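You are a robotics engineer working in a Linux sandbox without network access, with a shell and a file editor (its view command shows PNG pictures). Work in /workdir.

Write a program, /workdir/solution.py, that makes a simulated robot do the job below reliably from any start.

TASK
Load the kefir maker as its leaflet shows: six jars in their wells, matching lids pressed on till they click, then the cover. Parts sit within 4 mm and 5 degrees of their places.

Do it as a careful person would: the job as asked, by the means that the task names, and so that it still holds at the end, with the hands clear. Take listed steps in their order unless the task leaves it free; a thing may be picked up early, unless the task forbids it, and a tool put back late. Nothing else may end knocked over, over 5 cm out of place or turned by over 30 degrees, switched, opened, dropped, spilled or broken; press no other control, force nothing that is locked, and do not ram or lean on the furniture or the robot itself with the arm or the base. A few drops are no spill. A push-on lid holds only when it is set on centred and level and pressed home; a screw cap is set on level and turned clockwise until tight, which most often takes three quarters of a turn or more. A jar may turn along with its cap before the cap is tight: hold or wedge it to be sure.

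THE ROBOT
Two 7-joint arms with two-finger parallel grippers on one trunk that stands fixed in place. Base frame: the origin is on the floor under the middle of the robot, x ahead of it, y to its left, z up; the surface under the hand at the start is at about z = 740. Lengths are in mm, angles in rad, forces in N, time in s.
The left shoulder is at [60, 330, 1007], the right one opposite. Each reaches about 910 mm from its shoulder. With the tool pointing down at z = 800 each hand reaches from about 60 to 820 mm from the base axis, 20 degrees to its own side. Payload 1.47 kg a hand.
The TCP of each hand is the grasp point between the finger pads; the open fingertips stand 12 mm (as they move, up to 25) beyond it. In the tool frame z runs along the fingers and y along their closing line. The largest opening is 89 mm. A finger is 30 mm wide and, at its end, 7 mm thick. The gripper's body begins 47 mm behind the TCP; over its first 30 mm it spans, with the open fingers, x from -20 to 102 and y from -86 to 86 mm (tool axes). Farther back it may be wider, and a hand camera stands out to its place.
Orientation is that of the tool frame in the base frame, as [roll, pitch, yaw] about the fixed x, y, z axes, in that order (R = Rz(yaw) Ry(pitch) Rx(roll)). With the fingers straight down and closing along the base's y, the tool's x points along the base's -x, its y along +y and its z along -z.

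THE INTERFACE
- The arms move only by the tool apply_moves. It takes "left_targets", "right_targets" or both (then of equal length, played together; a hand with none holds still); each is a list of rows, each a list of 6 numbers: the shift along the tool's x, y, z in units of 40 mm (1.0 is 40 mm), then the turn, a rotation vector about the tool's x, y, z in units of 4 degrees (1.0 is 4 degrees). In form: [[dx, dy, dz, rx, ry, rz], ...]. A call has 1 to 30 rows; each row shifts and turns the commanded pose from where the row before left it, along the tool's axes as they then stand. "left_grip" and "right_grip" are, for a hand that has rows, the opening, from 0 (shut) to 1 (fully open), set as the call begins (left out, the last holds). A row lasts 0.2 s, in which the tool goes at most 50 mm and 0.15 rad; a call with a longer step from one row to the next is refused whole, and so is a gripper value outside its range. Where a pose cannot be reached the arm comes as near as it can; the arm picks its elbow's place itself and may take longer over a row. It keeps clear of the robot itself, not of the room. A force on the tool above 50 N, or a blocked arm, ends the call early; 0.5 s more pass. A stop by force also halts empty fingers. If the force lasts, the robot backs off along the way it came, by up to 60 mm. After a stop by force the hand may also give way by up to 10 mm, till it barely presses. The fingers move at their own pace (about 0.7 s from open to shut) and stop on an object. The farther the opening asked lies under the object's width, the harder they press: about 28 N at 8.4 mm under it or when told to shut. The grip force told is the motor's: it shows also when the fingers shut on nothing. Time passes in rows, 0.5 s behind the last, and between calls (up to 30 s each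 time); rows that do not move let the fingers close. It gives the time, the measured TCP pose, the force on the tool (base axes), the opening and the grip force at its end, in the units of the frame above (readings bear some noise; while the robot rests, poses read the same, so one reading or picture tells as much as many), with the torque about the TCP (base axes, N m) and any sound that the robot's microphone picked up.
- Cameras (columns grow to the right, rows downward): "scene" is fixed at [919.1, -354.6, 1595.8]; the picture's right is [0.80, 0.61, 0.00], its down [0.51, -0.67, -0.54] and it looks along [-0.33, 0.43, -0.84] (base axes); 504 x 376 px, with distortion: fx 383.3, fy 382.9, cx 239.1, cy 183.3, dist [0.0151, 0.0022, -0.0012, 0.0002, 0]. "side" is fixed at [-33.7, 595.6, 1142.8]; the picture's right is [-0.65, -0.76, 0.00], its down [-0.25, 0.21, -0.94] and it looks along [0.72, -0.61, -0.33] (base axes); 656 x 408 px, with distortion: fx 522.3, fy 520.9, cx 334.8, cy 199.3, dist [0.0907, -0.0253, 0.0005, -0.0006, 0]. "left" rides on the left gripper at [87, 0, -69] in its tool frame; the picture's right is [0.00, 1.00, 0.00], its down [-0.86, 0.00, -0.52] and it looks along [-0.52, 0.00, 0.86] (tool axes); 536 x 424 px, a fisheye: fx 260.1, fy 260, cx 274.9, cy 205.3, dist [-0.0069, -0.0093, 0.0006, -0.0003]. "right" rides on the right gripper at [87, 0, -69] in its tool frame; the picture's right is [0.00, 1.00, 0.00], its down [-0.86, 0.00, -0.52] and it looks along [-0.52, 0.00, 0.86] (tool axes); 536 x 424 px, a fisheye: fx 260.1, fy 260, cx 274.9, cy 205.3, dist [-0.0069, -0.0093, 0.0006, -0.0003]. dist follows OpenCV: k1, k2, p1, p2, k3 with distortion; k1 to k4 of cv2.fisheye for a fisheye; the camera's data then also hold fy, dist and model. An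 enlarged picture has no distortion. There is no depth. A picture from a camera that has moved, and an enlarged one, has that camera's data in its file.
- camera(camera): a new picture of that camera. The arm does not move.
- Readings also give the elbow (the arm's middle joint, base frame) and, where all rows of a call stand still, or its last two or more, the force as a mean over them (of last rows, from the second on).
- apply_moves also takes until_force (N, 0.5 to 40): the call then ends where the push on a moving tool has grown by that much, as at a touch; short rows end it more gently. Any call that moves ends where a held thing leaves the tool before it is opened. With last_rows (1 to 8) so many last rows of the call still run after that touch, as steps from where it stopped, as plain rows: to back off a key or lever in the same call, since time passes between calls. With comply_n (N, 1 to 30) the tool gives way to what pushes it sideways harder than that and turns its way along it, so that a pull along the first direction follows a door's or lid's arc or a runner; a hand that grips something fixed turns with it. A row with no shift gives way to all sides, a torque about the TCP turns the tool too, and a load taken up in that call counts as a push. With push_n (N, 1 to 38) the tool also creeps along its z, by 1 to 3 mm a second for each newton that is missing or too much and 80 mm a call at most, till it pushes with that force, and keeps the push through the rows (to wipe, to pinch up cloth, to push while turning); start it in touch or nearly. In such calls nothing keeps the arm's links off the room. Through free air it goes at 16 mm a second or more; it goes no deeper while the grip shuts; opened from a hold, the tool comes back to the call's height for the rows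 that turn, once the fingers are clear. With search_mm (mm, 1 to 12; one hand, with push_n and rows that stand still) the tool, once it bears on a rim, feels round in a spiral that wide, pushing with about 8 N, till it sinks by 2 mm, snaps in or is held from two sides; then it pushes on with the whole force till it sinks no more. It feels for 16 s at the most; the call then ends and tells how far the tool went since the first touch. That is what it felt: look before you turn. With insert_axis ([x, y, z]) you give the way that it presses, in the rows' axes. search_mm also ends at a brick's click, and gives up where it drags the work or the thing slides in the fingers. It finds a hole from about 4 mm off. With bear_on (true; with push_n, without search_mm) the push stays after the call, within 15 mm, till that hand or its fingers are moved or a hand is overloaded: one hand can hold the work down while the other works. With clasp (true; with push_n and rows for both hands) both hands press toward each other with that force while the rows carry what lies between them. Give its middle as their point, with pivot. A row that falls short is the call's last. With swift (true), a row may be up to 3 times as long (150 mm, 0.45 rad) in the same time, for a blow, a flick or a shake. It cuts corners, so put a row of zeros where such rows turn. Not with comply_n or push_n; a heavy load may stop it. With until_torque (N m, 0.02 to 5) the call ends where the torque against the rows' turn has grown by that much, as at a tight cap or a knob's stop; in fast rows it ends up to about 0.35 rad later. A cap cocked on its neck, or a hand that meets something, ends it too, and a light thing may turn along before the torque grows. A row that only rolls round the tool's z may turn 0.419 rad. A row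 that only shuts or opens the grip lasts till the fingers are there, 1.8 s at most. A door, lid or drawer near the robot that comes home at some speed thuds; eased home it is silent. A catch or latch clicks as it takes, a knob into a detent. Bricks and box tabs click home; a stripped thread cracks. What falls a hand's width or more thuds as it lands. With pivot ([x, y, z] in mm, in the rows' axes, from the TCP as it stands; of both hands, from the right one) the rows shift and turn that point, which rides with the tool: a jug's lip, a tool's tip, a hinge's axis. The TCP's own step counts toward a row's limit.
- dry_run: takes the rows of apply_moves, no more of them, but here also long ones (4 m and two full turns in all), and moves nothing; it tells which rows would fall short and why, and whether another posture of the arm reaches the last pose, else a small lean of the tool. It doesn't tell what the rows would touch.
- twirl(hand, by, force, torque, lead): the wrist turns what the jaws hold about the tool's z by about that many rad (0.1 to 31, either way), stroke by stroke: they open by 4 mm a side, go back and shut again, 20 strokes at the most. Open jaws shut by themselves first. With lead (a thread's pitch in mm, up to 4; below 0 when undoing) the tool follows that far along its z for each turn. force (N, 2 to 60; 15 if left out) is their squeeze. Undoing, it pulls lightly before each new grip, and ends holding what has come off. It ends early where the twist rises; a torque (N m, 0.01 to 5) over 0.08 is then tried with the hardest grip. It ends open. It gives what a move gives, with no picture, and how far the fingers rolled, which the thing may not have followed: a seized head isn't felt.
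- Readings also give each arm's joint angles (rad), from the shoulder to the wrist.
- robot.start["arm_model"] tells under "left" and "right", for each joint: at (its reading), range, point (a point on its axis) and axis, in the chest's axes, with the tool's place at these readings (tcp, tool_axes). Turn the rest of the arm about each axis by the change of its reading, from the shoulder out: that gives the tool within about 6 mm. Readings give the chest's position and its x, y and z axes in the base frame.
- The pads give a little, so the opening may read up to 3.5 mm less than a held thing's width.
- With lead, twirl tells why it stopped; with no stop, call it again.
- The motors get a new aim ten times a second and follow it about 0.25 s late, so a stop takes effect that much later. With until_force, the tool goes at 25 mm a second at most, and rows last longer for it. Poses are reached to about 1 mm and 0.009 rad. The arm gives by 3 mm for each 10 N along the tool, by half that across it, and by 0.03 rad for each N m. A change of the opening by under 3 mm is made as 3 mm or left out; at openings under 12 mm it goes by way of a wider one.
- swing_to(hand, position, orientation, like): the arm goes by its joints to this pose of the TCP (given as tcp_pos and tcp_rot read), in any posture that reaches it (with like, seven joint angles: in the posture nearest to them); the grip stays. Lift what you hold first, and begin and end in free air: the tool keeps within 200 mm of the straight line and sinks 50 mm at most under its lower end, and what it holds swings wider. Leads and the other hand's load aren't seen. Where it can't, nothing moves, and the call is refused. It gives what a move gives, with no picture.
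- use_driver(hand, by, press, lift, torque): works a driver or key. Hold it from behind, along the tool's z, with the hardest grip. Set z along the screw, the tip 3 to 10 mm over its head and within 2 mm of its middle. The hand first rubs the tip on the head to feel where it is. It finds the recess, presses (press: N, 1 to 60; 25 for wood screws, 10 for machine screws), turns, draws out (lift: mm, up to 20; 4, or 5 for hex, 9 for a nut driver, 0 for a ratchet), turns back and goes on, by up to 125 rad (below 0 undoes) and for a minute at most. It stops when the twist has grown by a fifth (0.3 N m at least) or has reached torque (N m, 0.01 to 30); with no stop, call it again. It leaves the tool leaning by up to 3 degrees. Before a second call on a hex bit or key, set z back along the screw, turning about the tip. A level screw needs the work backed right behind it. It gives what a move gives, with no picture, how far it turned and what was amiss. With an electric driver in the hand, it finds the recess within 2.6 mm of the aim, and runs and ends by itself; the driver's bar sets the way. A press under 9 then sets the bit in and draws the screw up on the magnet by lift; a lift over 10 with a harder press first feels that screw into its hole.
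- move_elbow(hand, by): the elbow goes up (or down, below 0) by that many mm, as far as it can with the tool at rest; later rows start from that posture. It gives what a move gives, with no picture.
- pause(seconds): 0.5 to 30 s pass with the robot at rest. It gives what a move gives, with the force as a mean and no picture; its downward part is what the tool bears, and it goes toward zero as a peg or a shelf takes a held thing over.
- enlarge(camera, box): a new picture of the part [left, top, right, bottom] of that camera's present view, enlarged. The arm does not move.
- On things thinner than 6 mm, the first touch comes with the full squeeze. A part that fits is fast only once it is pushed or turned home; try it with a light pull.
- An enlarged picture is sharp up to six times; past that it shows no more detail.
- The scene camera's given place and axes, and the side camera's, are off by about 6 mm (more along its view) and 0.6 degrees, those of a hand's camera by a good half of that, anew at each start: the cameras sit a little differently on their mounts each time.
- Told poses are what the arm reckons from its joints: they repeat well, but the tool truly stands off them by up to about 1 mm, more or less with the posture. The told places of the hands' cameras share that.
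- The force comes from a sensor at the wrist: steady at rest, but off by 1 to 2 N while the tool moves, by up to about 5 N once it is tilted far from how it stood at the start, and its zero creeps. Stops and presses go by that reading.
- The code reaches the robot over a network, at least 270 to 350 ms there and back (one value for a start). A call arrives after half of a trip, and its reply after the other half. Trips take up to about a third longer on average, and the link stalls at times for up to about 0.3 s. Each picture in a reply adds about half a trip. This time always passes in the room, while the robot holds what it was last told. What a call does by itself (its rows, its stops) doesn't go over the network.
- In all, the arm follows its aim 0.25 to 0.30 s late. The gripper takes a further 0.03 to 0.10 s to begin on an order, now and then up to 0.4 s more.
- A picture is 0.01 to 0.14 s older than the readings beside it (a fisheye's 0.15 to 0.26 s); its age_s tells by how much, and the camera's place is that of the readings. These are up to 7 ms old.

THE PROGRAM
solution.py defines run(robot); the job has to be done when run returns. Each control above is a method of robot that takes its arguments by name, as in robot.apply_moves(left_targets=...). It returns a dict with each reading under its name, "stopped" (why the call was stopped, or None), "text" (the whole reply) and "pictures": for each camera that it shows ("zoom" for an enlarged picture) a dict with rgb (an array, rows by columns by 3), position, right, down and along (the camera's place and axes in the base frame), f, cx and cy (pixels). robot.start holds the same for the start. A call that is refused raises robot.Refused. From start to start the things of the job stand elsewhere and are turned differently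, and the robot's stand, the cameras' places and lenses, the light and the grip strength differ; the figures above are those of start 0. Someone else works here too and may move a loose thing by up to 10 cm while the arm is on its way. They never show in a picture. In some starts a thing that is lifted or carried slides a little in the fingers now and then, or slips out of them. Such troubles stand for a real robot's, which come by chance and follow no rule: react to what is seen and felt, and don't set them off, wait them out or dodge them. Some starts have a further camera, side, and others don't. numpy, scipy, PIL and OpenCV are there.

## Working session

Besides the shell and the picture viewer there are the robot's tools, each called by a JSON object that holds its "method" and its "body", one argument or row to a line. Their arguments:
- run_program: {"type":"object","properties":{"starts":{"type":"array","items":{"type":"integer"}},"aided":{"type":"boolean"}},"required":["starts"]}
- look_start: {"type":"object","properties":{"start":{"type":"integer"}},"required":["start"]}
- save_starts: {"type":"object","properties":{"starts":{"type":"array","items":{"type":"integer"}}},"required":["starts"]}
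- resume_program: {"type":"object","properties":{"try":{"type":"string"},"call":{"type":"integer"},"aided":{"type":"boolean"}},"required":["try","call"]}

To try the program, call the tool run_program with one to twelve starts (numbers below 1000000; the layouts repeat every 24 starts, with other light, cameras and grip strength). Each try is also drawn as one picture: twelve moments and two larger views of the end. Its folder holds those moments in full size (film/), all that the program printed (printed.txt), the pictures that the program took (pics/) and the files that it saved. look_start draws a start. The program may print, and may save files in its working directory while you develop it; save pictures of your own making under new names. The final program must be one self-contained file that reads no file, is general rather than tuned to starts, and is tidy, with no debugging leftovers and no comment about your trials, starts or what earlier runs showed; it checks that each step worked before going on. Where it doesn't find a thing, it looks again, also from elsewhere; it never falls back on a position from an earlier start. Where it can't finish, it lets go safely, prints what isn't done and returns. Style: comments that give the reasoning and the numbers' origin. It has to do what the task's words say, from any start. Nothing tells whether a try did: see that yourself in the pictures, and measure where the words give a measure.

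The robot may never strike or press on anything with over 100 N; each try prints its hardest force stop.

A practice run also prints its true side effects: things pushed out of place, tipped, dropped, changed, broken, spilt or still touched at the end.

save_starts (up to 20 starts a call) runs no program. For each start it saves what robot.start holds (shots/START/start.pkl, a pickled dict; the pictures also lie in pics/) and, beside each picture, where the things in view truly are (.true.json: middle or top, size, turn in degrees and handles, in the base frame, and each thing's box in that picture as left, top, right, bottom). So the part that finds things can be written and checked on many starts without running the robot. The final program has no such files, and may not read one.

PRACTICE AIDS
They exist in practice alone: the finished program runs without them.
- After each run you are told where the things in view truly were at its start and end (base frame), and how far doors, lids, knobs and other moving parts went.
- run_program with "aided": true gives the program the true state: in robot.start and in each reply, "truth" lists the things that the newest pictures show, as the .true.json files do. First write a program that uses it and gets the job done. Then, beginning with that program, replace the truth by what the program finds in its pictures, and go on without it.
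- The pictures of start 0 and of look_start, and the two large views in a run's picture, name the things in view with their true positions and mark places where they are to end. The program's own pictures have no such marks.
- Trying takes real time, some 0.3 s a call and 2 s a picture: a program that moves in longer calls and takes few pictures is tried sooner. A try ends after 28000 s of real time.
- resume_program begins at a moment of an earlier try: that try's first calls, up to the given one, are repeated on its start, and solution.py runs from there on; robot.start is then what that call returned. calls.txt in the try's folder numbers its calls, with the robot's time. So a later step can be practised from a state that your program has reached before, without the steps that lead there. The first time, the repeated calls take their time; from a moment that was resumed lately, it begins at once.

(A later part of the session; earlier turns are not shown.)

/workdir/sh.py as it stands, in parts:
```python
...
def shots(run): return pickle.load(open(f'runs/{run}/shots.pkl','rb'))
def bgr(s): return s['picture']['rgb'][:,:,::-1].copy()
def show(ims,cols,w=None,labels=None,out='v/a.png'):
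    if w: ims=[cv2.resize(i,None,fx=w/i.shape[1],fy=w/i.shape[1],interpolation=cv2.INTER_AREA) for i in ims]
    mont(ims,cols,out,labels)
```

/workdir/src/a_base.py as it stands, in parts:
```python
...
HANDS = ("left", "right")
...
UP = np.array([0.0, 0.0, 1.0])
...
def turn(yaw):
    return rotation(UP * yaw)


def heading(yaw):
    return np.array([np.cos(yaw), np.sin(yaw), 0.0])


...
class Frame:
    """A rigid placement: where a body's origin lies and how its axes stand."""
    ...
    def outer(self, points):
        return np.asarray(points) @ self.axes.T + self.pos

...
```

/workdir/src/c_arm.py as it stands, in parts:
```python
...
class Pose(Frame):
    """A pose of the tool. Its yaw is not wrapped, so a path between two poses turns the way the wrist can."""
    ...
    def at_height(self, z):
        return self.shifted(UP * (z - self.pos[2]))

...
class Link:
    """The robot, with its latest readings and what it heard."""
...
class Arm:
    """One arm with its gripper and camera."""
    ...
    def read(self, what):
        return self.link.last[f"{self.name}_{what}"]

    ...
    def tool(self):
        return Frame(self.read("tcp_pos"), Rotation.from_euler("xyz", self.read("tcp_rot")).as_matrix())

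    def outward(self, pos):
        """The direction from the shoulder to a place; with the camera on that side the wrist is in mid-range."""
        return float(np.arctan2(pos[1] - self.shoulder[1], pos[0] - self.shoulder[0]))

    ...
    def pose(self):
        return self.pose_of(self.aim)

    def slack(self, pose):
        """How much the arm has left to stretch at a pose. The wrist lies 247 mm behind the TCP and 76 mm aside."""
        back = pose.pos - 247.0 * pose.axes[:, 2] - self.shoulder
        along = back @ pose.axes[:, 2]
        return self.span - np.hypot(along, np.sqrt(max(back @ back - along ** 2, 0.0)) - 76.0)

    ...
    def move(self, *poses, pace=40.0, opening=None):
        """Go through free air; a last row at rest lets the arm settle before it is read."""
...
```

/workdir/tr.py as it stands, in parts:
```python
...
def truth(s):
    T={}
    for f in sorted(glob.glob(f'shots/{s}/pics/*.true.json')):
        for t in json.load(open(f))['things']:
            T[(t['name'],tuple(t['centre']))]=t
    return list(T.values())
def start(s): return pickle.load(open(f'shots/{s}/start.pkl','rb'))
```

```bash
cd /workdir && cat tr.py mont.py sh.py ba0.py col.py; ls runs; ls runs/011_start1; ls shots/0 shots/0/pics
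```

```text
import json,glob,pickle
def truth(s):
    T={}
    for f in sorted(glob.glob(f'shots/{s}/pics/*.true.json')):
        for t in json.load(open(f))['things']:
            T[(t['name'],tuple(t['centre']))]=t
    return list(T.values())
def start(s): return pickle.load(open(f'shots/{s}/start.pkl','rb'))
import sys, cv2, numpy as np
def mont(ims, cols, out, labels=None):
    h=max(i.shape[0] for i in ims); w=max(i.shape[1] for i in ims)
    rows=(len(ims)+cols-1)//cols
    M=np.zeros((rows*h,cols*w,3),np.uint8)
    for k,i in enumerate(ims):
        i=i.copy()
        if labels: cv2.putText(i,str(labels[k]),(5,20),0,0.7,(0,255,255),2)
        M[(k//cols)*h:(k//cols)*h+i.shape[0],(k%cols)*w:(k%cols)*w+i.shape[1]]=i
    cv2.imwrite(out,M)
import pickle,cv2,numpy as np
from mont import mont
def shots(run): return pickle.load(open(f'runs/{run}/shots.pkl','rb'))
def bgr(s): return s['picture']['rgb'][:,:,::-1].copy()
def show(ims,cols,w=None,labels=None,out='v/a.png'):
    if w: ims=[cv2.resize(i,None,fx=w/i.shape[1],fy=w/i.shape[1],interpolation=cv2.INTER_AREA) for i in ims]
    mont(ims,cols,out,labels)
from lib0 import *
from scipy.optimize import least_squares
from scipy.ndimage import map_coordinates, gaussian_filter
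def load(run,n):
    c=json.load(open(f'runs/{run}/pics/{n}.json')); c['rgb']=cv2.imread(f'runs/{run}/pics/{n}.png')[:,:,::-1]; return c
def rays(c,uv,corr):
    R=np.c_[c['right'],c['down'],c['along']]; U,_,V=np.linalg.svd(R); R=U@V
    d=np.c_[(uv[:,0]-c['cx'])/c['f'],(uv[:,1]-c['cy'])/c['f'],np.ones(len(uv))]
    return np.array(c['position'])+R@corr[:3], d@(R@Rv(corr[3:]/1000)).T
def edgepts(c):
    im=c['rgb'].astype(float); g=gaussian_filter(im[...,1]-im[...,0],0.8); s=gaussian_filter(im[...,1]+im[...,0],0.8)
    m=(g/(s+10)>0.17).astype(np.uint8)
    cs,_=cv2.findContours(m,cv2.RETR_LIST,cv2.CHAIN_APPROX_NONE)
    p=np.concatenate([k[:,0] for k in cs if len(k)>100]).astype(float)
    p=p[(p.min(1)>5)&(p.max(1)<530)]
    gy,gx=np.gradient(gaussian_filter(m.astype(float),2)); n=-np.c_[map_coordinates(gx,p.T[::-1],order=1),map_coordinates(gy,p.T[::-1],order=1)]; n/=np.linalg.norm(n,axis=1)[:,None]+1e-9
    t=np.arange(-4,4.01,0.25); q=p[:,None]+n[:,None]*t[None,:,None]
    pr=map_coordinates(g,[q[...,1],q[...,0]],order=3); d=-np.gradient(pr,axis=1); k=d[:,1:-1].argmax(1)+1; i=np.arange(len(p))
    off=0.5*(d[i,k-1]-d[i,k+1])/(d[i,k-1]-2*d[i,k]+d[i,k+1]-1e-9)
    return p+n*(t[k]+np.clip(off,-1,1)*.25)[:,None]
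if __name__=='__main__':
  run='005_start0'
  V={'right':[load(run,n+'_zoom') for n in '006 014 019 024 028'.split()],'left':[load(run,n+'_zoom') for n in '038 046 051 056 060'.split()]}
  for h in V:
    E=[edgepts(c) for c in V[h]]
    names='x y yaw px py rin z1 z2 rout hx hy rc zt zb'.split()
    x0=np.r_[453,19,2,72,72,27.2,792,788,30.5,112.7,76.7,18,794,789,np.zeros(6)]
    def res(x,part=False):
        out=[];kind=[]
        X,Y,yaw,px,py,rin,z1,z2,rout,hx,hy,rc,zt,zb=x[:14]; Rz=Rv([0,0,np.radians(yaw)])
        for c,e in zip(V[h],E):
            o,d=rays(c,e,x[14:]); o=(o-[X,Y,0])@Rz; d=d@Rz
            at=lambda z:o[:2]+d[:,:2]*((z-o[2])/d[:,2])[:,None]
            q=at(790); w=np.c_[np.clip(np.round(q[:,0]/px),-1,1)*px,np.sign(q[:,1])*py/2]
            rw=np.max([np.linalg.norm(at(z)-w,axis=1)-r for z,r in((z1,rin),(z2,rin))],0)
            def sd(q): a=np.abs(q)-[hx-rc,hy-rc]; return np.linalg.norm(np.maximum(a,0),axis=1)+np.minimum(a.max(1),0)-rc
            rb=np.minimum(sd(at(zt)),sd(at(zb)))
            k=np.abs(rw)<np.abs(rb); out.append(np.clip(np.where(k,rw,rb),-8,8)); kind.append(k)
        if part: return out,kind
        return np.r_[np.concatenate(out),(x[6]-792)*30,x[8]-30,x[14:]*0.05]
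    x=x0.copy()
    for fs,free in ((2,[0,1,2,14,15,17,18,19]),(0.7,[0,1,2,9,10,11,14,15,16,17,18,19]),(0.3,[0,1,2,5,7,9,10,11,13,14,15,16,17,18,19]),(0.15,[0,1,2,3,4,5,7,9,10,11,12,13,14,15,16,17,18,19])):
        def f(y):
            z=x.copy(); z[free]=y; return res(z)
        x[free]=least_squares(f,x[free],loss='cauchy',f_scale=fs).x
    print(h,dict(zip(names,x.round(2).tolist())),x[14:])
    o,k=res(x,True); print([(round(float(np.median(np.abs(a[b]))),3),round(float(np.median(np.abs(a[~b]))),3)) for a,b in zip(o,k)])
from tr import *
from lib0 import *
rows=[]
for s in range(24):
    T=truth(s); d=start(s)
    for cn in ('left','right','scene','side'):
        c=d['pictures'][cn]; im=c['rgb'].astype(float)
        def samp(P):
            u,v=project(c,P)
            if not(5<u<im.shape[1]-5 and 5<v<im.shape[0]-5): return None
            if cn in('left','right') and (v>245 or np.hypot(u-c['cx'],v-c['cy'])>240): return None
            return np.median(im[int(v)-1:int(v)+3,int(u)-1:int(u)+3].reshape(-1,3),0)
        for t in T:
            x,y,_=t['centre']; n=t['name']
            if n=='kefir maker': 
                rows.append((s,cn,'deck',samp([x,y,795])))
            elif 'lid' in n: rows.append((s,cn,'lid',samp([x,y,755])))
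            elif 'jar' in n: rows.append((s,cn,n[:2],samp([x,y,809])))
        for P in ([270,0,740],[280,100,740],[280,-100,740],[300,-350,740]): rows.append((s,cn,'table',samp(P)))
rows=[r for r in rows if r[3] is not None]
W=np.full((800,1600,3),255,np.uint8)
col={'deck':(0,160,0),'lid':(0,0,0),'ch':(200,0,255),'pl':(255,120,0),'ap':(0,190,220),'table':(30,70,140)}
for s,cn,k,c in rows:
    l=np.log(c+4); a=l[0]-l[1]; b=l[1]-l[2]; o=0 if cn in('left','right') else 800
    cv2.circle(W,(int(o+450+a*300),int(550-b*300)),2,col[k],-1)
for o in (0,800):
    for g in np.arange(-1.5,2,0.25):
        cv2.line(W,(int(o+450+g*300),0),(int(o+450+g*300),8),(0,0,0)); cv2.putText(W,'%.2f'%g,(int(o+435+g*300),20),0,0.35,(0,0,0)) if -1.4<g<1.1 else 0
        cv2.putText(W,'%.2f'%g,(o,int(553-g*300)),0,0.35,(0,0,0))
cv2.imwrite('v/a.png',W)
003_start1
004_start0
005_start0
006_start0
007_start0
008_start0
009_start0
010_start0
011_start1
011_start4
011_start7
calls.txt
film
film.png
pics
printed.txt
shots.pkl
solution.py
shots/0:
pics
start.pkl

shots/0/pics:
000_left.json
000_left.png
000_left.true.json
000_right.json
000_right.png
000_right.true.json
000_scene.json
000_scene.png
000_scene.true.json
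000_side.json
000_side.png
000_side.true.json
```

```bash
cd /workdir && cat > t1.py <<'E'
from sh import *
ims=[];lab=[]
for r in ['010_start0','011_start1','011_start4','011_start7']:
    S=shots(r)
    print(r,len(S),[ (t,sum(s['tag']==t for s in S)) for t in 'survey cal hover close place held after lost tipped'.split()])
    for s in S:
        if s['tag']=='survey': ims.append(bgr(s)); lab.append(r[4:]+s['hand'])
show(ims,2,None,lab)
print(S[0]['picture'].keys(), {k:v for k,v in S[0]['picture'].items() if k!='rgb'}); print(S[0]['truth'][:3])
E
python3 t1.py
```

```text
010_start0 31 [('survey', 2), ('cal', 6), ('hover', 5), ('close', 5), ('place', 4), ('held', 4), ('after', 4), ('lost', 1), ('tipped', 0)]
011_start1 82 [('survey', 2), ('cal', 6), ('hover', 16), ('close', 16), ('place', 13), ('held', 13), ('after', 13), ('lost', 3), ('tipped', 0)]
011_start4 55 [('survey', 2), ('cal', 6), ('hover', 10), ('close', 10), ('place', 9), ('held', 9), ('after', 8), ('lost', 1), ('tipped', 0)]
011_start7 73 [('survey', 2), ('cal', 6), ('hover', 13), ('close', 13), ('place', 13), ('held', 13), ('after', 13), ('lost', 0), ('tipped', 0)]
dict_keys(['position', 'right', 'down', 'along', 'f', 'cx', 'cy', 'fy', 'dist', 'model', 'age_s', 'rgb']) {'position': array([ 538.7,  170.2, 1143.9]), 'right': array([-7.e-04, -1.e+00,  0.e+00]), 'down': array([-9.999e-01,  7.000e-04,  1.560e-02]), 'along': array([-0.0156, -0.    , -0.9999]), 'f': 260.1, 'cx': 274.9, 'cy': 205.3, 'fy': 260.0, 'dist': array([-0.0069, -0.0093,  0.0006, -0.0003]), 'model': 'fisheye', 'age_s': 0.19}
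[{'name': 'kefir maker', 'centre': [681.0, -76.0, 767.0], 'size': [244.0, 172.0, 55.0], 'yaw': -179.0, 'tilt': 0, 'foot_top_z': [740.0, 795.0]}, {'name': 'kefir maker cover', 'centre': [796.0, 153.0, 782.0], 'size': [237.0, 165.0, 84.0], 'yaw': -90.0, 'tilt': 0, 'foot_top_z': [740.0, 824.0]}, {'name': 'cherry kefir jar', 'centre': [399.0, -147.0, 775.0], 'size': [52.0, 52.0, 71.0], 'yaw': 173.0, 'tilt': 0, 'foot_top_z': [740.0, 811.0]}]
```

View /workdir/v/a.png

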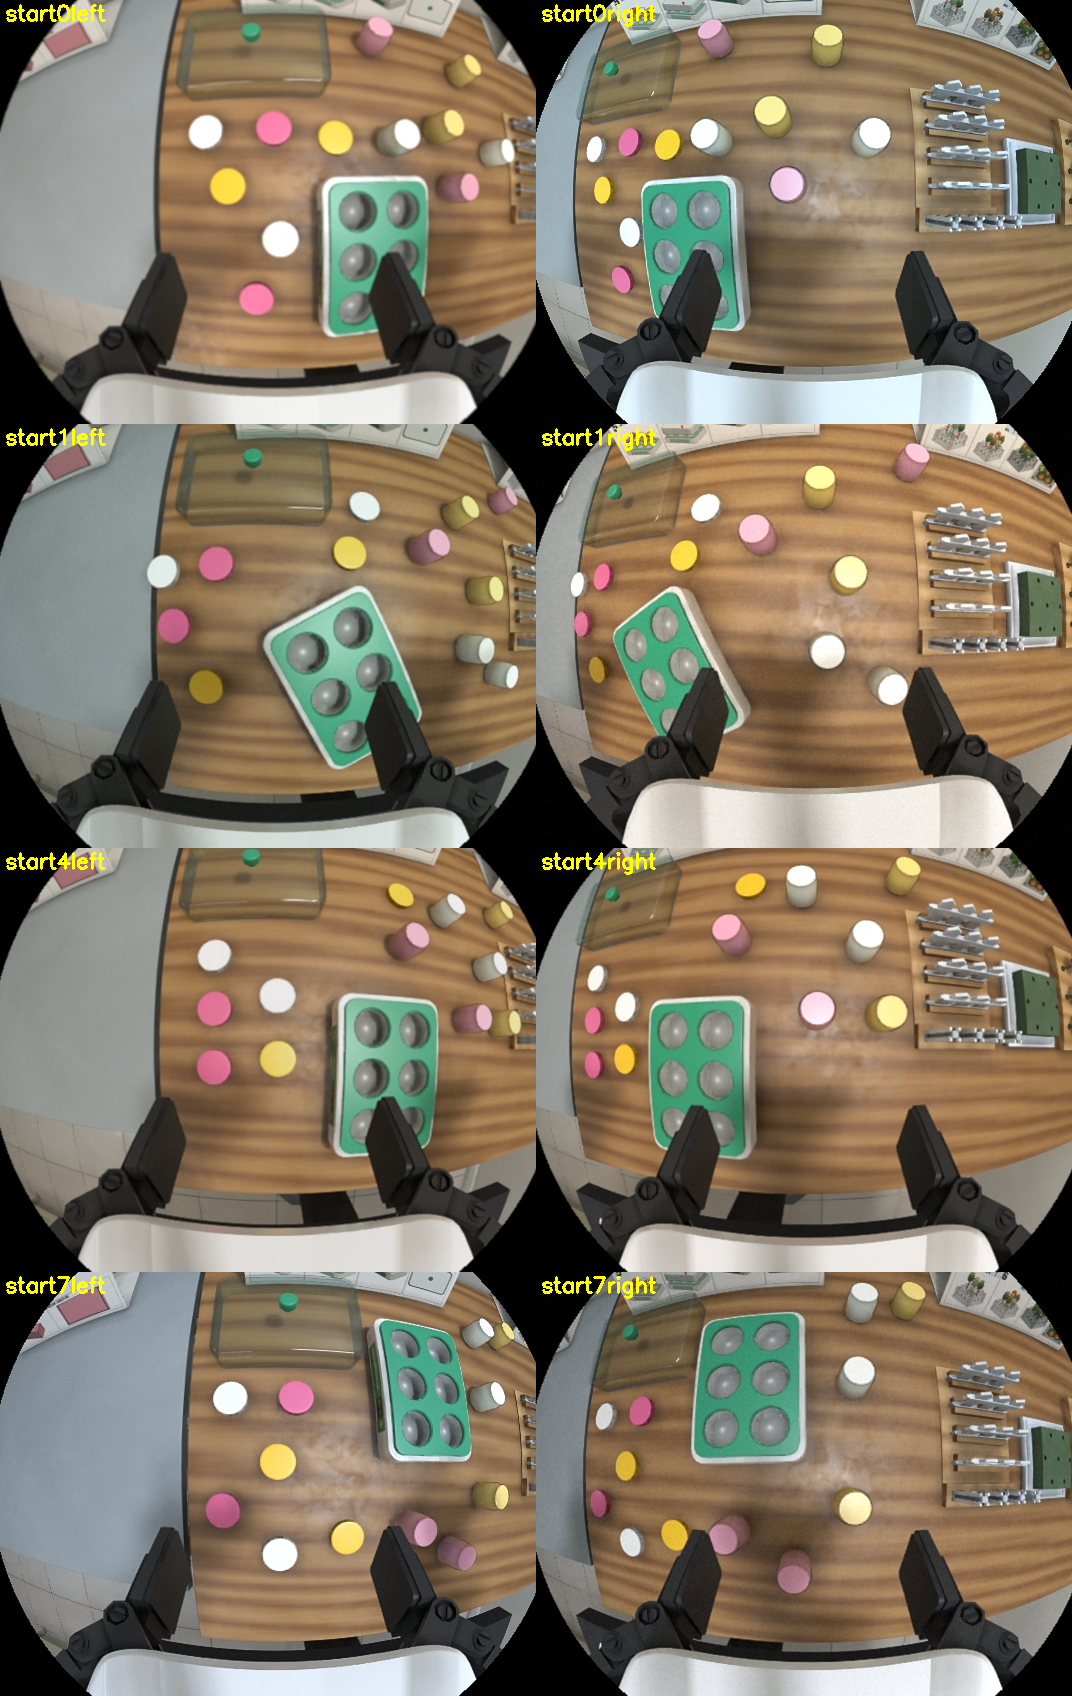

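```bash
cd /workdir && cat > t1.py <<'E'
from sh import *
ims=[];lab=[]
S=shots('011_start7')
for tag in ['hover','close','place','held']:
    L=[s for s in S if s['tag']==tag]
    for i in (1,3,5,9,12): ims.append(cv2.resize(bgr(L[i]),None,fx=.7,fy=.7,interpolation=cv2.INTER_AREA)); lab.append(tag)
show(ims,5,None,lab)
E
python3 t1.py
```

```text
(no output)
```

View /workdir/v/a.png

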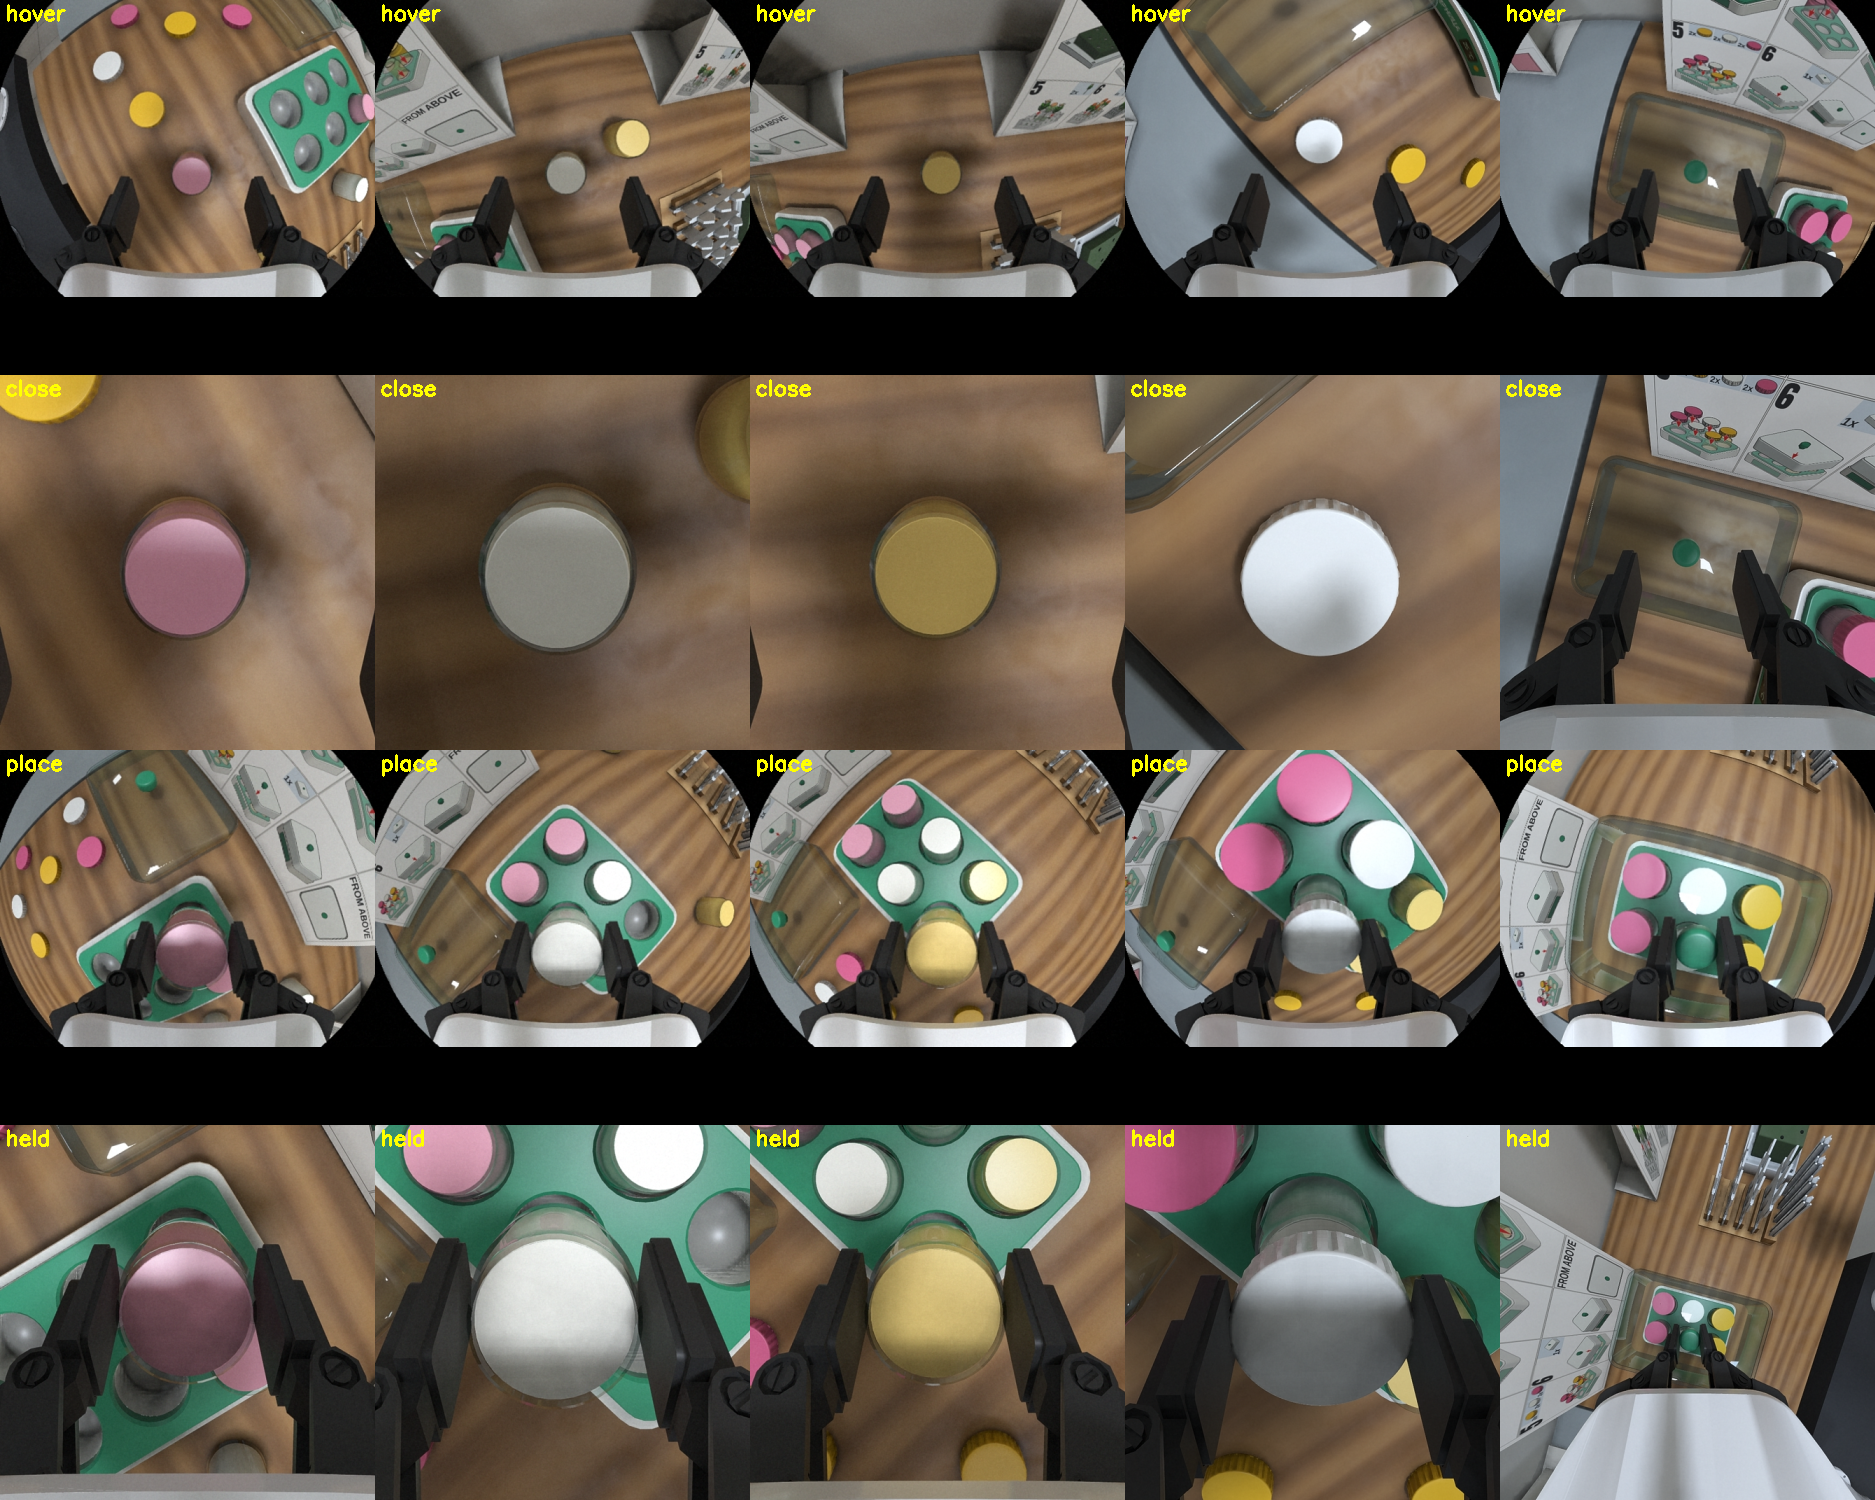

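```bash
cd /workdir && python3 - <<'E'
from tr import *
import numpy as np
for s in range(24):
    T=truth(s); d=start(s)
    print(s,sorted(set(t['foot_top_z'][0] for t in T if 'kefir' in t['name'])),d['left_tcp_pos'],d['right_tcp_pos'],np.round(d['left_tcp_rot'],1),d['pictures']['left']['rgb'].shape,d['pictures']['left']['f'],d['pictures']['right'].get('model'),d['pictures']['right']['f'])
print([ (t['name'],t['centre'],t['size'],t['foot_top_z']) for t in truth(7) if 'jar' not in t['name'] and 'lid' not in t['name']])
E
cat > dev_survey.py <<'E'

import pickle
def run(robot):
    link=Link(robot); arms={h:Arm(link,h) for h in HANDS}; shots=[]
    def shot(arm,tag,**info):
        r=robot.camera(camera=arm.name)
        shots.append(dict(tag=tag,hand=arm.name,picture=r['pictures'][arm.name],pos=arm.tool.pos,axes=arm.tool.axes,mpos=arm.mount.pos,maxes=arm.mount.axes,opening=arm.read('opening'),truth=r.get('truth'),**info))
    def park(arm):
        arm.move(arm.pose.at_height(max(arm.pose.pos[2],950)),Pose([400,arm.side*450,1050],-arm.side*0.3,0.3),opening=89)
    t=[t for t in robot.start['truth'] if t['name']=='kefir maker'][0]
    maker=Frame(t['centre'][:2]+[740],turn(np.radians(t['yaw'])))
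    try:
        park(arms['right'])
        for h,arm in arms.items():
            for p in ([400,250,1040],[620,230,1040],[500,30,1040]):
                arm.move(Pose(np.array(p)*[1,arm.side,1],0,np.radians(30))); shot(arm,'survey')
            p=maker.pos+UP*190
            while arm.slack(Pose(p,0))<25: p=p-10*heading(arm.outward(p))
            for rel in (0,-1.8,1.8):
                arm.move(Pose(p,arm.outward(p)+rel)); shot(arm,'cal')
            for sd in (1,-1):
                p=maker.outer([0,sd*200,190]); q=Pose(p-40*heading(arm.outward(p)),arm.outward(p),np.radians(30))
                if arm.slack(q)>25 and p[0]<720 and p[0]>300 and p[1]*arm.side>-100: arm.move(q); shot(arm,'label',side=sd)
            park(arm)
    finally:
        print('\n'*3+'.'*2500)
        pickle.dump(shots,open('shots.pkl','wb'))
E
cat src/a_base.py src/b_view.py src/c_arm.py dev_survey.py > solution.py
```

```text
0 [740.0] [428.1, 175.9, 1008.8] [430.8, -168.8, 1045.6] [-3.1  0.  -3.1] (424, 536, 3) 260.1 fisheye 260.1
1 [740.0] [480.1, 263.6, 995.9] [444.0, -130.5, 1039.1] [-3.1  0.  -3.1] (424, 536, 3) 260.1 fisheye 260.1
2 [740.0] [450.7, 104.1, 1040.6] [381.5, -261.5, 1070.0] [ 3.1  0.  -3.1] (424, 536, 3) 260.1 fisheye 260.1
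3 [740.0] [448.9, 112.1, 1057.7] [404.9, -223.5, 1104.6] [3.1 0.  3.1] (424, 536, 3) 260.1 fisheye 260.1
4 [740.0] [416.3, 201.2, 1043.2] [439.3, -148.5, 1059.2] [ 3.1 -0.   3.1] (424, 536, 3) 260.1 fisheye 260.1
5 [740.0] [382.6, 83.7, 1070.7] [370.7, -276.0, 1093.5] [-3.1  0.  -3.1] (424, 536, 3) 260.1 fisheye 260.1
6 [740.0] [414.8, 205.9, 1065.9] [441.8, -137.9, 1053.5] [-3.1  0.  -3.1] (424, 536, 3) 260.1 fisheye 260.1
7 [740.0] [350.9, 174.0, 1104.9] [349.5, -176.2, 1104.2] [-3.1  0.  -3.1] (424, 536, 3) 260.1 fisheye 260.1
8 [740.0] [434.5, 235.9, 1022.4] [421.9, -190.0, 1021.2] [-3.1  0.   3.1] (424, 536, 3) 260.1 fisheye 260.1
9 [740.0] [409.3, 217.2, 1063.6] [365.1, -141.7, 1090.3] [3.1 0.  3.1] (424, 536, 3) 260.1 fisheye 260.1
10 [740.0] [442.8, 134.3, 1034.8] [472.2, -207.5, 1001.5] [ 3.1 -0.  -3.1] (424, 536, 3) 260.1 fisheye 260.1
11 [740.0] [379.0, 266.6, 1080.2] [375.5, -111.9, 1088.0] [3.1 0.  3.1] (424, 536, 3) 260.1 fisheye 260.1
12 [740.0] [444.2, 132.1, 1054.0] [398.5, -234.8, 1045.4] [-3.1  0.  -3.1] (424, 536, 3) 260.1 fisheye 260.1
13 [740.0] [424.4, 185.4, 1023.8] [417.2, -199.8, 1074.3] [ 3.1 -0.  -3.1] (424, 536, 3) 260.1 fisheye 260.1
14 [740.0] [411.5, 211.8, 1075.6] [351.6, -171.9, 1104.3] [-3.1  0.  -3.1] (424, 536, 3) 260.1 fisheye 260.1
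15 [740.0] [395.4, 240.7, 1103.8] [378.5, -101.4, 1072.3] [-3.1  0.  -3.1] (424, 536, 3) 260.1 fisheye 260.1
16 [740.0] [438.7, 147.5, 1032.9] [406.2, -220.9, 1028.0] [ 3.1  0.  -3.1] (424, 536, 3) 260.1 fisheye 260.1
17 [740.0] [440.3, 142.4, 1040.2] [409.1, -215.8, 1090.0] [-3.1  0.  -3.1] (424, 536, 3) 260.1 fisheye 260.1
18 [740.0] [434.1, 161.1, 1068.5] [386.4, -254.3, 1093.6] [-3.1  0.  -3.1] (424, 536, 3) 260.1 fisheye 260.1
19 [740.0] [421.3, 193.6, 1074.9] [434.1, -159.5, 1014.2] [ 3.1  0.  -3.1] (424, 536, 3) 260.1 fisheye 260.1
20 [740.0] [376.1, 108.9, 1078.0] [393.4, -244.3, 1080.9] [-3.1  0.  -3.1] (424, 536, 3) 260.1 fisheye 260.1
21 [740.0] [354.0, 166.7, 1102.8] [433.3, -164.2, 1003.7] [-3.1  0.   3.1] (424, 536, 3) 260.1 fisheye 260.1
22 [740.0] [446.0, 122.7, 1056.2] [374.0, -273.2, 1080.6] [ 3.1  0.  -3.1] (424, 536, 3) 260.1 fisheye 260.1
23 [740.0] [344.7, 185.4, 1103.7] [439.6, -143.3, 1060.3] [ 3.1  0.  -3.1] (424, 536, 3) 260.1 fisheye 260.1
[('kefir maker', [681.0, -76.0, 767.0], [244.0, 172.0, 55.0], [740.0, 795.0]), ('kefir maker cover', [796.0, 153.0, 782.0], [237.0, 165.0, 84.0], [740.0, 824.0]), ('corner post', [510.0, -412.0, 797.0], [18.0, 18.0, 103.0], [746.0, 849.0]), ('corner post', [510.0, -454.0, 797.0], [18.0, 18.0, 103.0], [746.0, 849.0])]
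```

{"method": "run_program", "body": {
  "starts": [24,25,26,27,28,29,30,31,32,33,34,35],
  "aided": true
}}

```text
start 24: the program ran to its end; ended at 74 s after 31 calls; force stops 0; side effects: none; picture: runs/012_start24/film.png
truly, at the start (base frame, mm): kefir maker middle [453.0, 19.0, 767.0], turned -178.0 degrees; kefir maker cover middle [790.0, 205.0, 782.0], turned -90.0 degrees; cherry kefir jar middle [826.0, -3.0, 775.0], turned -71.0 degrees; cherry kefir jar middle [562.0, -140.0, 775.0], turned 139.0 degrees; plain kefir jar middle [636.0, -19.0, 775.0], turned -172.0 degrees; plain kefir jar middle [633.0, -258.0, 775.0], turned 27.0 degrees; apricot kefir jar middle [794.0, -197.0, 775.0], turned 32.0 degrees; apricot kefir jar middle [665.0, -115.0, 775.0], turned -81.0 degrees; kefir jar lid middle [385.0, 202.0, 747.0], turned -66.0 degrees; kefir jar lid middle [652.0, 173.0, 747.0], turned 99.0 degrees; kefir jar lid middle [482.0, 164.0, 747.0], turned -180.0 degrees; kefir jar lid middle [649.0, 280.0, 747.0], turned -3.0 degrees; kefir jar lid middle [562.0, 243.0, 747.0], turned 92.0 degrees; kefir jar lid middle [638.0, 78.0, 747.0], turned 18.0 degrees; corner post middle [510.0, -362.0, 797.0], turned -90.0 degrees; corner post middle [510.0, -404.0, 797.0], turned -90.0 degrees
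truly, at the end (base frame, mm): kefir maker middle [453.0, 19.0, 767.0], turned -178.0 degrees; kefir maker cover middle [790.0, 205.0, 782.0], turned -90.0 degrees; cherry kefir jar middle [826.0, -3.0, 775.0], turned -71.0 degrees; cherry kefir jar middle [562.0, -140.0, 775.0], turned 139.0 degrees; plain kefir jar middle [636.0, -19.0, 775.0], turned -172.0 degrees; plain kefir jar middle [633.0, -258.0, 775.0], turned 27.0 degrees; apricot kefir jar middle [794.0, -197.0, 775.0], turned 32.0 degrees; apricot kefir jar middle [665.0, -115.0, 775.0], turned -81.0 degrees; kefir jar lid middle [385.0, 202.0, 747.0], turned -66.0 degrees; kefir jar lid middle [652.0, 173.0, 747.0], turned 99.0 degrees; kefir jar lid middle [482.0, 164.0, 747.0], turned -180.0 degrees; kefir jar lid middle [649.0, 280.0, 747.0], turned -3.0 degrees; kefir jar lid middle [562.0, 243.0, 747.0], turned 92.0 degrees; kefir jar lid middle [638.0, 78.0, 747.0], turned 18.0 degrees; corner post middle [510.0, -446.0, 797.0], turned -90.0 degrees; corner post middle [510.0, -488.0, 797.0], turned -90.0 degrees
.............................................................................................................................................................................................................................................................................................................................................................................................................................................................................................................................................................................................................................................................................................................................................................................................................................................................................................................................................................................................................................................................................................................................................................................................................................................................................................................................................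......................................................................................................................................................................................................................................................................................................................................................................................................................................................................................................................................................................................................................................................................................................................................................................................................................................................................................................................................................................................................................................................................................................................................................................................................................................................

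start 25: the program ran to its end; ended at 72 s after 31 calls; force stops 0; side effects: none; picture: runs/012_start25/film.png
truly, at the start (base frame, mm): kefir maker middle [457.0, 58.0, 767.0], turned -151.0 degrees; kefir maker cover middle [785.0, 202.0, 782.0], turned -91.0 degrees; cherry kefir jar middle [672.0, -86.0, 775.0], turned 62.0 degrees; cherry kefir jar middle [826.0, -342.0, 775.0], turned 87.0 degrees; plain kefir jar middle [448.0, -280.0, 775.0], turned -111.0 degrees; plain kefir jar middle [501.0, -188.0, 775.0], turned -13.0 degrees; apricot kefir jar middle [755.0, -178.0, 775.0], turned -22.0 degrees; apricot kefir jar middle [608.0, -219.0, 775.0], turned 0.0 degrees; kefir jar lid middle [635.0, 259.0, 747.0], turned 110.0 degrees; kefir jar lid middle [540.0, 327.0, 747.0], turned 8.0 degrees; kefir jar lid middle [741.0, 19.0, 747.0], turned 115.0 degrees; kefir jar lid middle [627.0, 350.0, 747.0], turned 169.0 degrees; kefir jar lid middle [445.0, 275.0, 747.0], turned -4.0 degrees; kefir jar lid middle [655.0, 51.0, 747.0], turned -175.0 degrees; corner post middle [510.0, -362.0, 797.0], turned -90.0 degrees; corner post middle [510.0, -404.0, 797.0], turned -90.0 degrees
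truly, at the end (base frame, mm): kefir maker middle [457.0, 58.0, 767.0], turned -151.0 degrees; kefir maker cover middle [785.0, 202.0, 782.0], turned -91.0 degrees; cherry kefir jar middle [672.0, -86.0, 775.0], turned 62.0 degrees; cherry kefir jar middle [826.0, -342.0, 775.0], turned 87.0 degrees; plain kefir jar middle [448.0, -280.0, 775.0], turned -111.0 degrees; plain kefir jar middle [501.0, -188.0, 775.0], turned -13.0 degrees; apricot kefir jar middle [755.0, -178.0, 775.0], turned -22.0 degrees; apricot kefir jar middle [608.0, -219.0, 775.0], turned 0.0 degrees; kefir jar lid middle [635.0, 259.0, 747.0], turned 110.0 degrees; kefir jar lid middle [540.0, 327.0, 747.0], turned 8.0 degrees; kefir jar lid middle [741.0, 19.0, 747.0], turned 115.0 degrees; kefir jar lid middle [627.0, 350.0, 747.0], turned 169.0 degrees; kefir jar lid middle [445.0, 275.0, 747.0], turned -4.0 degrees; kefir jar lid middle [655.0, 51.0, 747.0], turned -175.0 degrees; corner post middle [510.0, -446.0, 797.0], turned -90.0 degrees; corner post middle [510.0, -488.0, 797.0], turned -90.0 degrees
.............................................................................................................................................................................................................................................................................................................................................................................................................................................................................................................................................................................................................................................................................................................................................................................................................................................................................................................................................................................................................................................................................................................................................................................................................................................................................................................................................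......................................................................................................................................................................................................................................................................................................................................................................................................................................................................................................................................................................................................................................................................................................................................................................................................................................................................................................................................................................................................................................................................................................................................................................................................................................................

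start 26: the program ran to its end; ended at 75 s after 31 calls; force stops 0; side effects: none; picture: runs/012_start26/film.png
truly, at the start (base frame, mm): kefir maker middle [554.0, -46.0, 767.0], turned -89.0 degrees; kefir maker cover middle [740.0, 155.0, 782.0], turned -90.0 degrees; cherry kefir jar middle [410.0, -165.0, 775.0], turned 170.0 degrees; cherry kefir jar middle [689.0, -237.0, 775.0], turned -148.0 degrees; plain kefir jar middle [538.0, -232.0, 775.0], turned -99.0 degrees; plain kefir jar middle [783.0, -145.0, 775.0], turned -158.0 degrees; apricot kefir jar middle [692.0, -338.0, 775.0], turned 155.0 degrees; apricot kefir jar middle [402.0, -261.0, 775.0], turned 68.0 degrees; kefir jar lid middle [606.0, 166.0, 747.0], turned 86.0 degrees; kefir jar lid middle [526.0, 261.0, 747.0], turned 88.0 degrees; kefir jar lid middle [461.0, 143.0, 747.0], turned -7.0 degrees; kefir jar lid middle [602.0, 268.0, 747.0], turned 90.0 degrees; kefir jar lid middle [779.0, -62.0, 747.0], turned -167.0 degrees; kefir jar lid middle [381.0, 247.0, 747.0], turned -59.0 degrees; corner post middle [460.0, -412.0, 797.0], turned -90.0 degrees; corner post middle [460.0, -454.0, 797.0], turned -90.0 degrees
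truly, at the end (base frame, mm): kefir maker middle [554.0, -46.0, 767.0], turned -89.0 degrees; kefir maker cover middle [740.0, 155.0, 782.0], turned -90.0 degrees; cherry kefir jar middle [410.0, -165.0, 775.0], turned 170.0 degrees; cherry kefir jar middle [689.0, -237.0, 775.0], turned -148.0 degrees; plain kefir jar middle [538.0, -232.0, 775.0], turned -99.0 degrees; plain kefir jar middle [783.0, -145.0, 775.0], turned -158.0 degrees; apricot kefir jar middle [692.0, -338.0, 775.0], turned 155.0 degrees; apricot kefir jar middle [402.0, -261.0, 775.0], turned 68.0 degrees; kefir jar lid middle [606.0, 166.0, 747.0], turned 86.0 degrees; kefir jar lid middle [526.0, 261.0, 747.0], turned 88.0 degrees; kefir jar lid middle [461.0, 143.0, 747.0], turned -7.0 degrees; kefir jar lid middle [602.0, 268.0, 747.0], turned 90.0 degrees; kefir jar lid middle [779.0, -62.0, 747.0], turned -167.0 degrees; kefir jar lid middle [381.0, 247.0, 747.0], turned -59.0 degrees; corner post middle [460.0, -454.0, 797.0], turned -90.0 degrees; corner post middle [460.0, -412.0, 797.0], turned -90.0 degrees
.......................................................................................................................................................................................................................................................................................................................................................................................................................................................................................................................................................................................................................................................................................................................................................................................................................................................................................................................................................................................................................................................................................................................................................................................................................................................................................................................................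............................................................................................................................................................................................................................................................................................................................................................................................................................................................................................................................................................................................................................................................................................................................................................................................................................................................................................................................................................................................................................................................................................................................................................................................................................................................

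start 27: the program ran to its end; ended at 75 s after 31 calls; force stops 0; side effects: none; picture: runs/012_start27/film.png
truly, at the start (base frame, mm): kefir maker middle [464.0, -48.0, 767.0], turned 1.0 degrees; kefir maker cover middle [738.0, 161.0, 782.0], turned -88.0 degrees; cherry kefir jar middle [624.0, -270.0, 775.0], turned -117.0 degrees; cherry kefir jar middle [641.0, -180.0, 775.0], turned 177.0 degrees; plain kefir jar middle [722.0, -152.0, 775.0], turned 57.0 degrees; plain kefir jar middle [644.0, -51.0, 775.0], turned 47.0 degrees; apricot kefir jar middle [741.0, -281.0, 775.0], turned -170.0 degrees; apricot kefir jar middle [419.0, -300.0, 775.0], turned -164.0 degrees; kefir jar lid middle [753.0, -28.0, 747.0], turned 143.0 degrees; kefir jar lid middle [346.0, 219.0, 747.0], turned 51.0 degrees; kefir jar lid middle [407.0, 108.0, 747.0], turned 105.0 degrees; kefir jar lid middle [515.0, 228.0, 747.0], turned -135.0 degrees; kefir jar lid middle [520.0, 96.0, 747.0], turned -119.0 degrees; kefir jar lid middle [602.0, 112.0, 747.0], turned 90.0 degrees; corner post middle [460.0, -412.0, 797.0], turned -90.0 degrees; corner post middle [460.0, -454.0, 797.0], turned -90.0 degrees
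truly, at the end (base frame, mm): kefir maker middle [464.0, -48.0, 767.0], turned 1.0 degrees; kefir maker cover middle [738.0, 161.0, 782.0], turned -88.0 degrees; cherry kefir jar middle [624.0, -270.0, 775.0], turned -117.0 degrees; cherry kefir jar middle [641.0, -180.0, 775.0], turned 177.0 degrees; plain kefir jar middle [722.0, -152.0, 775.0], turned 57.0 degrees; plain kefir jar middle [644.0, -51.0, 775.0], turned 47.0 degrees; apricot kefir jar middle [741.0, -281.0, 775.0], turned -170.0 degrees; apricot kefir jar middle [419.0, -300.0, 775.0], turned -164.0 degrees; kefir jar lid middle [753.0, -28.0, 747.0], turned 143.0 degrees; kefir jar lid middle [346.0, 219.0, 747.0], turned 51.0 degrees; kefir jar lid middle [407.0, 108.0, 747.0], turned 105.0 degrees; kefir jar lid middle [515.0, 228.0, 747.0], turned -135.0 degrees; kefir jar lid middle [520.0, 96.0, 747.0], turned -119.0 degrees; kefir jar lid middle [602.0, 112.0, 747.0], turned 90.0 degrees; corner post middle [460.0, -454.0, 797.0], turned -90.0 degrees; corner post middle [460.0, -412.0, 797.0], turned -90.0 degrees
........................................................................................................................................................................................................................................................................................................................................................................................................................................................................................................................................................................................................................................................................................................................................................................................................................................................................................................................................................................................................................................................................................................................................................................................................................................................................................................................................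...........................................................................................................................................................................................................................................................................................................................................................................................................................................................................................................................................................................................................................................................................................................................................................................................................................................................................................................................................................................................................................................................................................................................................................................................................................................................

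start 28: the program ran to its end; ended at 74 s after 31 calls; force stops 0; side effects: none; picture: runs/012_start28/film.png
truly, at the start (base frame, mm): kefir maker middle [496.0, -2.0, 767.0], turned 179.0 degrees; kefir maker cover middle [841.0, 208.0, 782.0], turned -91.0 degrees; cherry kefir jar middle [593.0, -183.0, 775.0], turned -71.0 degrees; cherry kefir jar middle [717.0, -52.0, 775.0], turned -138.0 degrees; plain kefir jar middle [702.0, -255.0, 775.0], turned 60.0 degrees; plain kefir jar middle [805.0, -160.0, 775.0], turned -4.0 degrees; apricot kefir jar middle [591.0, -283.0, 775.0], turned 39.0 degrees; apricot kefir jar middle [846.0, -336.0, 775.0], turned -149.0 degrees; kefir jar lid middle [511.0, 265.0, 747.0], turned 82.0 degrees; kefir jar lid middle [601.0, 265.0, 747.0], turned 100.0 degrees; kefir jar lid middle [620.0, 167.0, 747.0], turned 85.0 degrees; kefir jar lid middle [689.0, 268.0, 747.0], turned 67.0 degrees; kefir jar lid middle [523.0, 167.0, 747.0], turned 136.0 degrees; kefir jar lid middle [831.0, -68.0, 747.0], turned 150.0 degrees; corner post middle [560.0, -362.0, 797.0], turned -90.0 degrees; corner post middle [560.0, -404.0, 797.0], turned -90.0 degrees
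truly, at the end (base frame, mm): kefir maker middle [496.0, -2.0, 767.0], turned 179.0 degrees; kefir maker cover middle [841.0, 208.0, 782.0], turned -91.0 degrees; cherry kefir jar middle [593.0, -183.0, 775.0], turned -71.0 degrees; cherry kefir jar middle [717.0, -52.0, 775.0], turned -138.0 degrees; plain kefir jar middle [702.0, -255.0, 775.0], turned 60.0 degrees; plain kefir jar middle [805.0, -160.0, 775.0], turned -4.0 degrees; apricot kefir jar middle [591.0, -283.0, 775.0], turned 39.0 degrees; apricot kefir jar middle [846.0, -336.0, 775.0], turned -149.0 degrees; kefir jar lid middle [511.0, 265.0, 747.0], turned 82.0 degrees; kefir jar lid middle [601.0, 265.0, 747.0], turned 100.0 degrees; kefir jar lid middle [620.0, 167.0, 747.0], turned 85.0 degrees; kefir jar lid middle [689.0, 268.0, 747.0], turned 67.0 degrees; kefir jar lid middle [523.0, 167.0, 747.0], turned 136.0 degrees; kefir jar lid middle [831.0, -68.0, 747.0], turned 150.0 degrees; corner post middle [560.0, -446.0, 797.0], turned -90.0 degrees; corner post middle [560.0, -488.0, 797.0], turned -90.0 degrees
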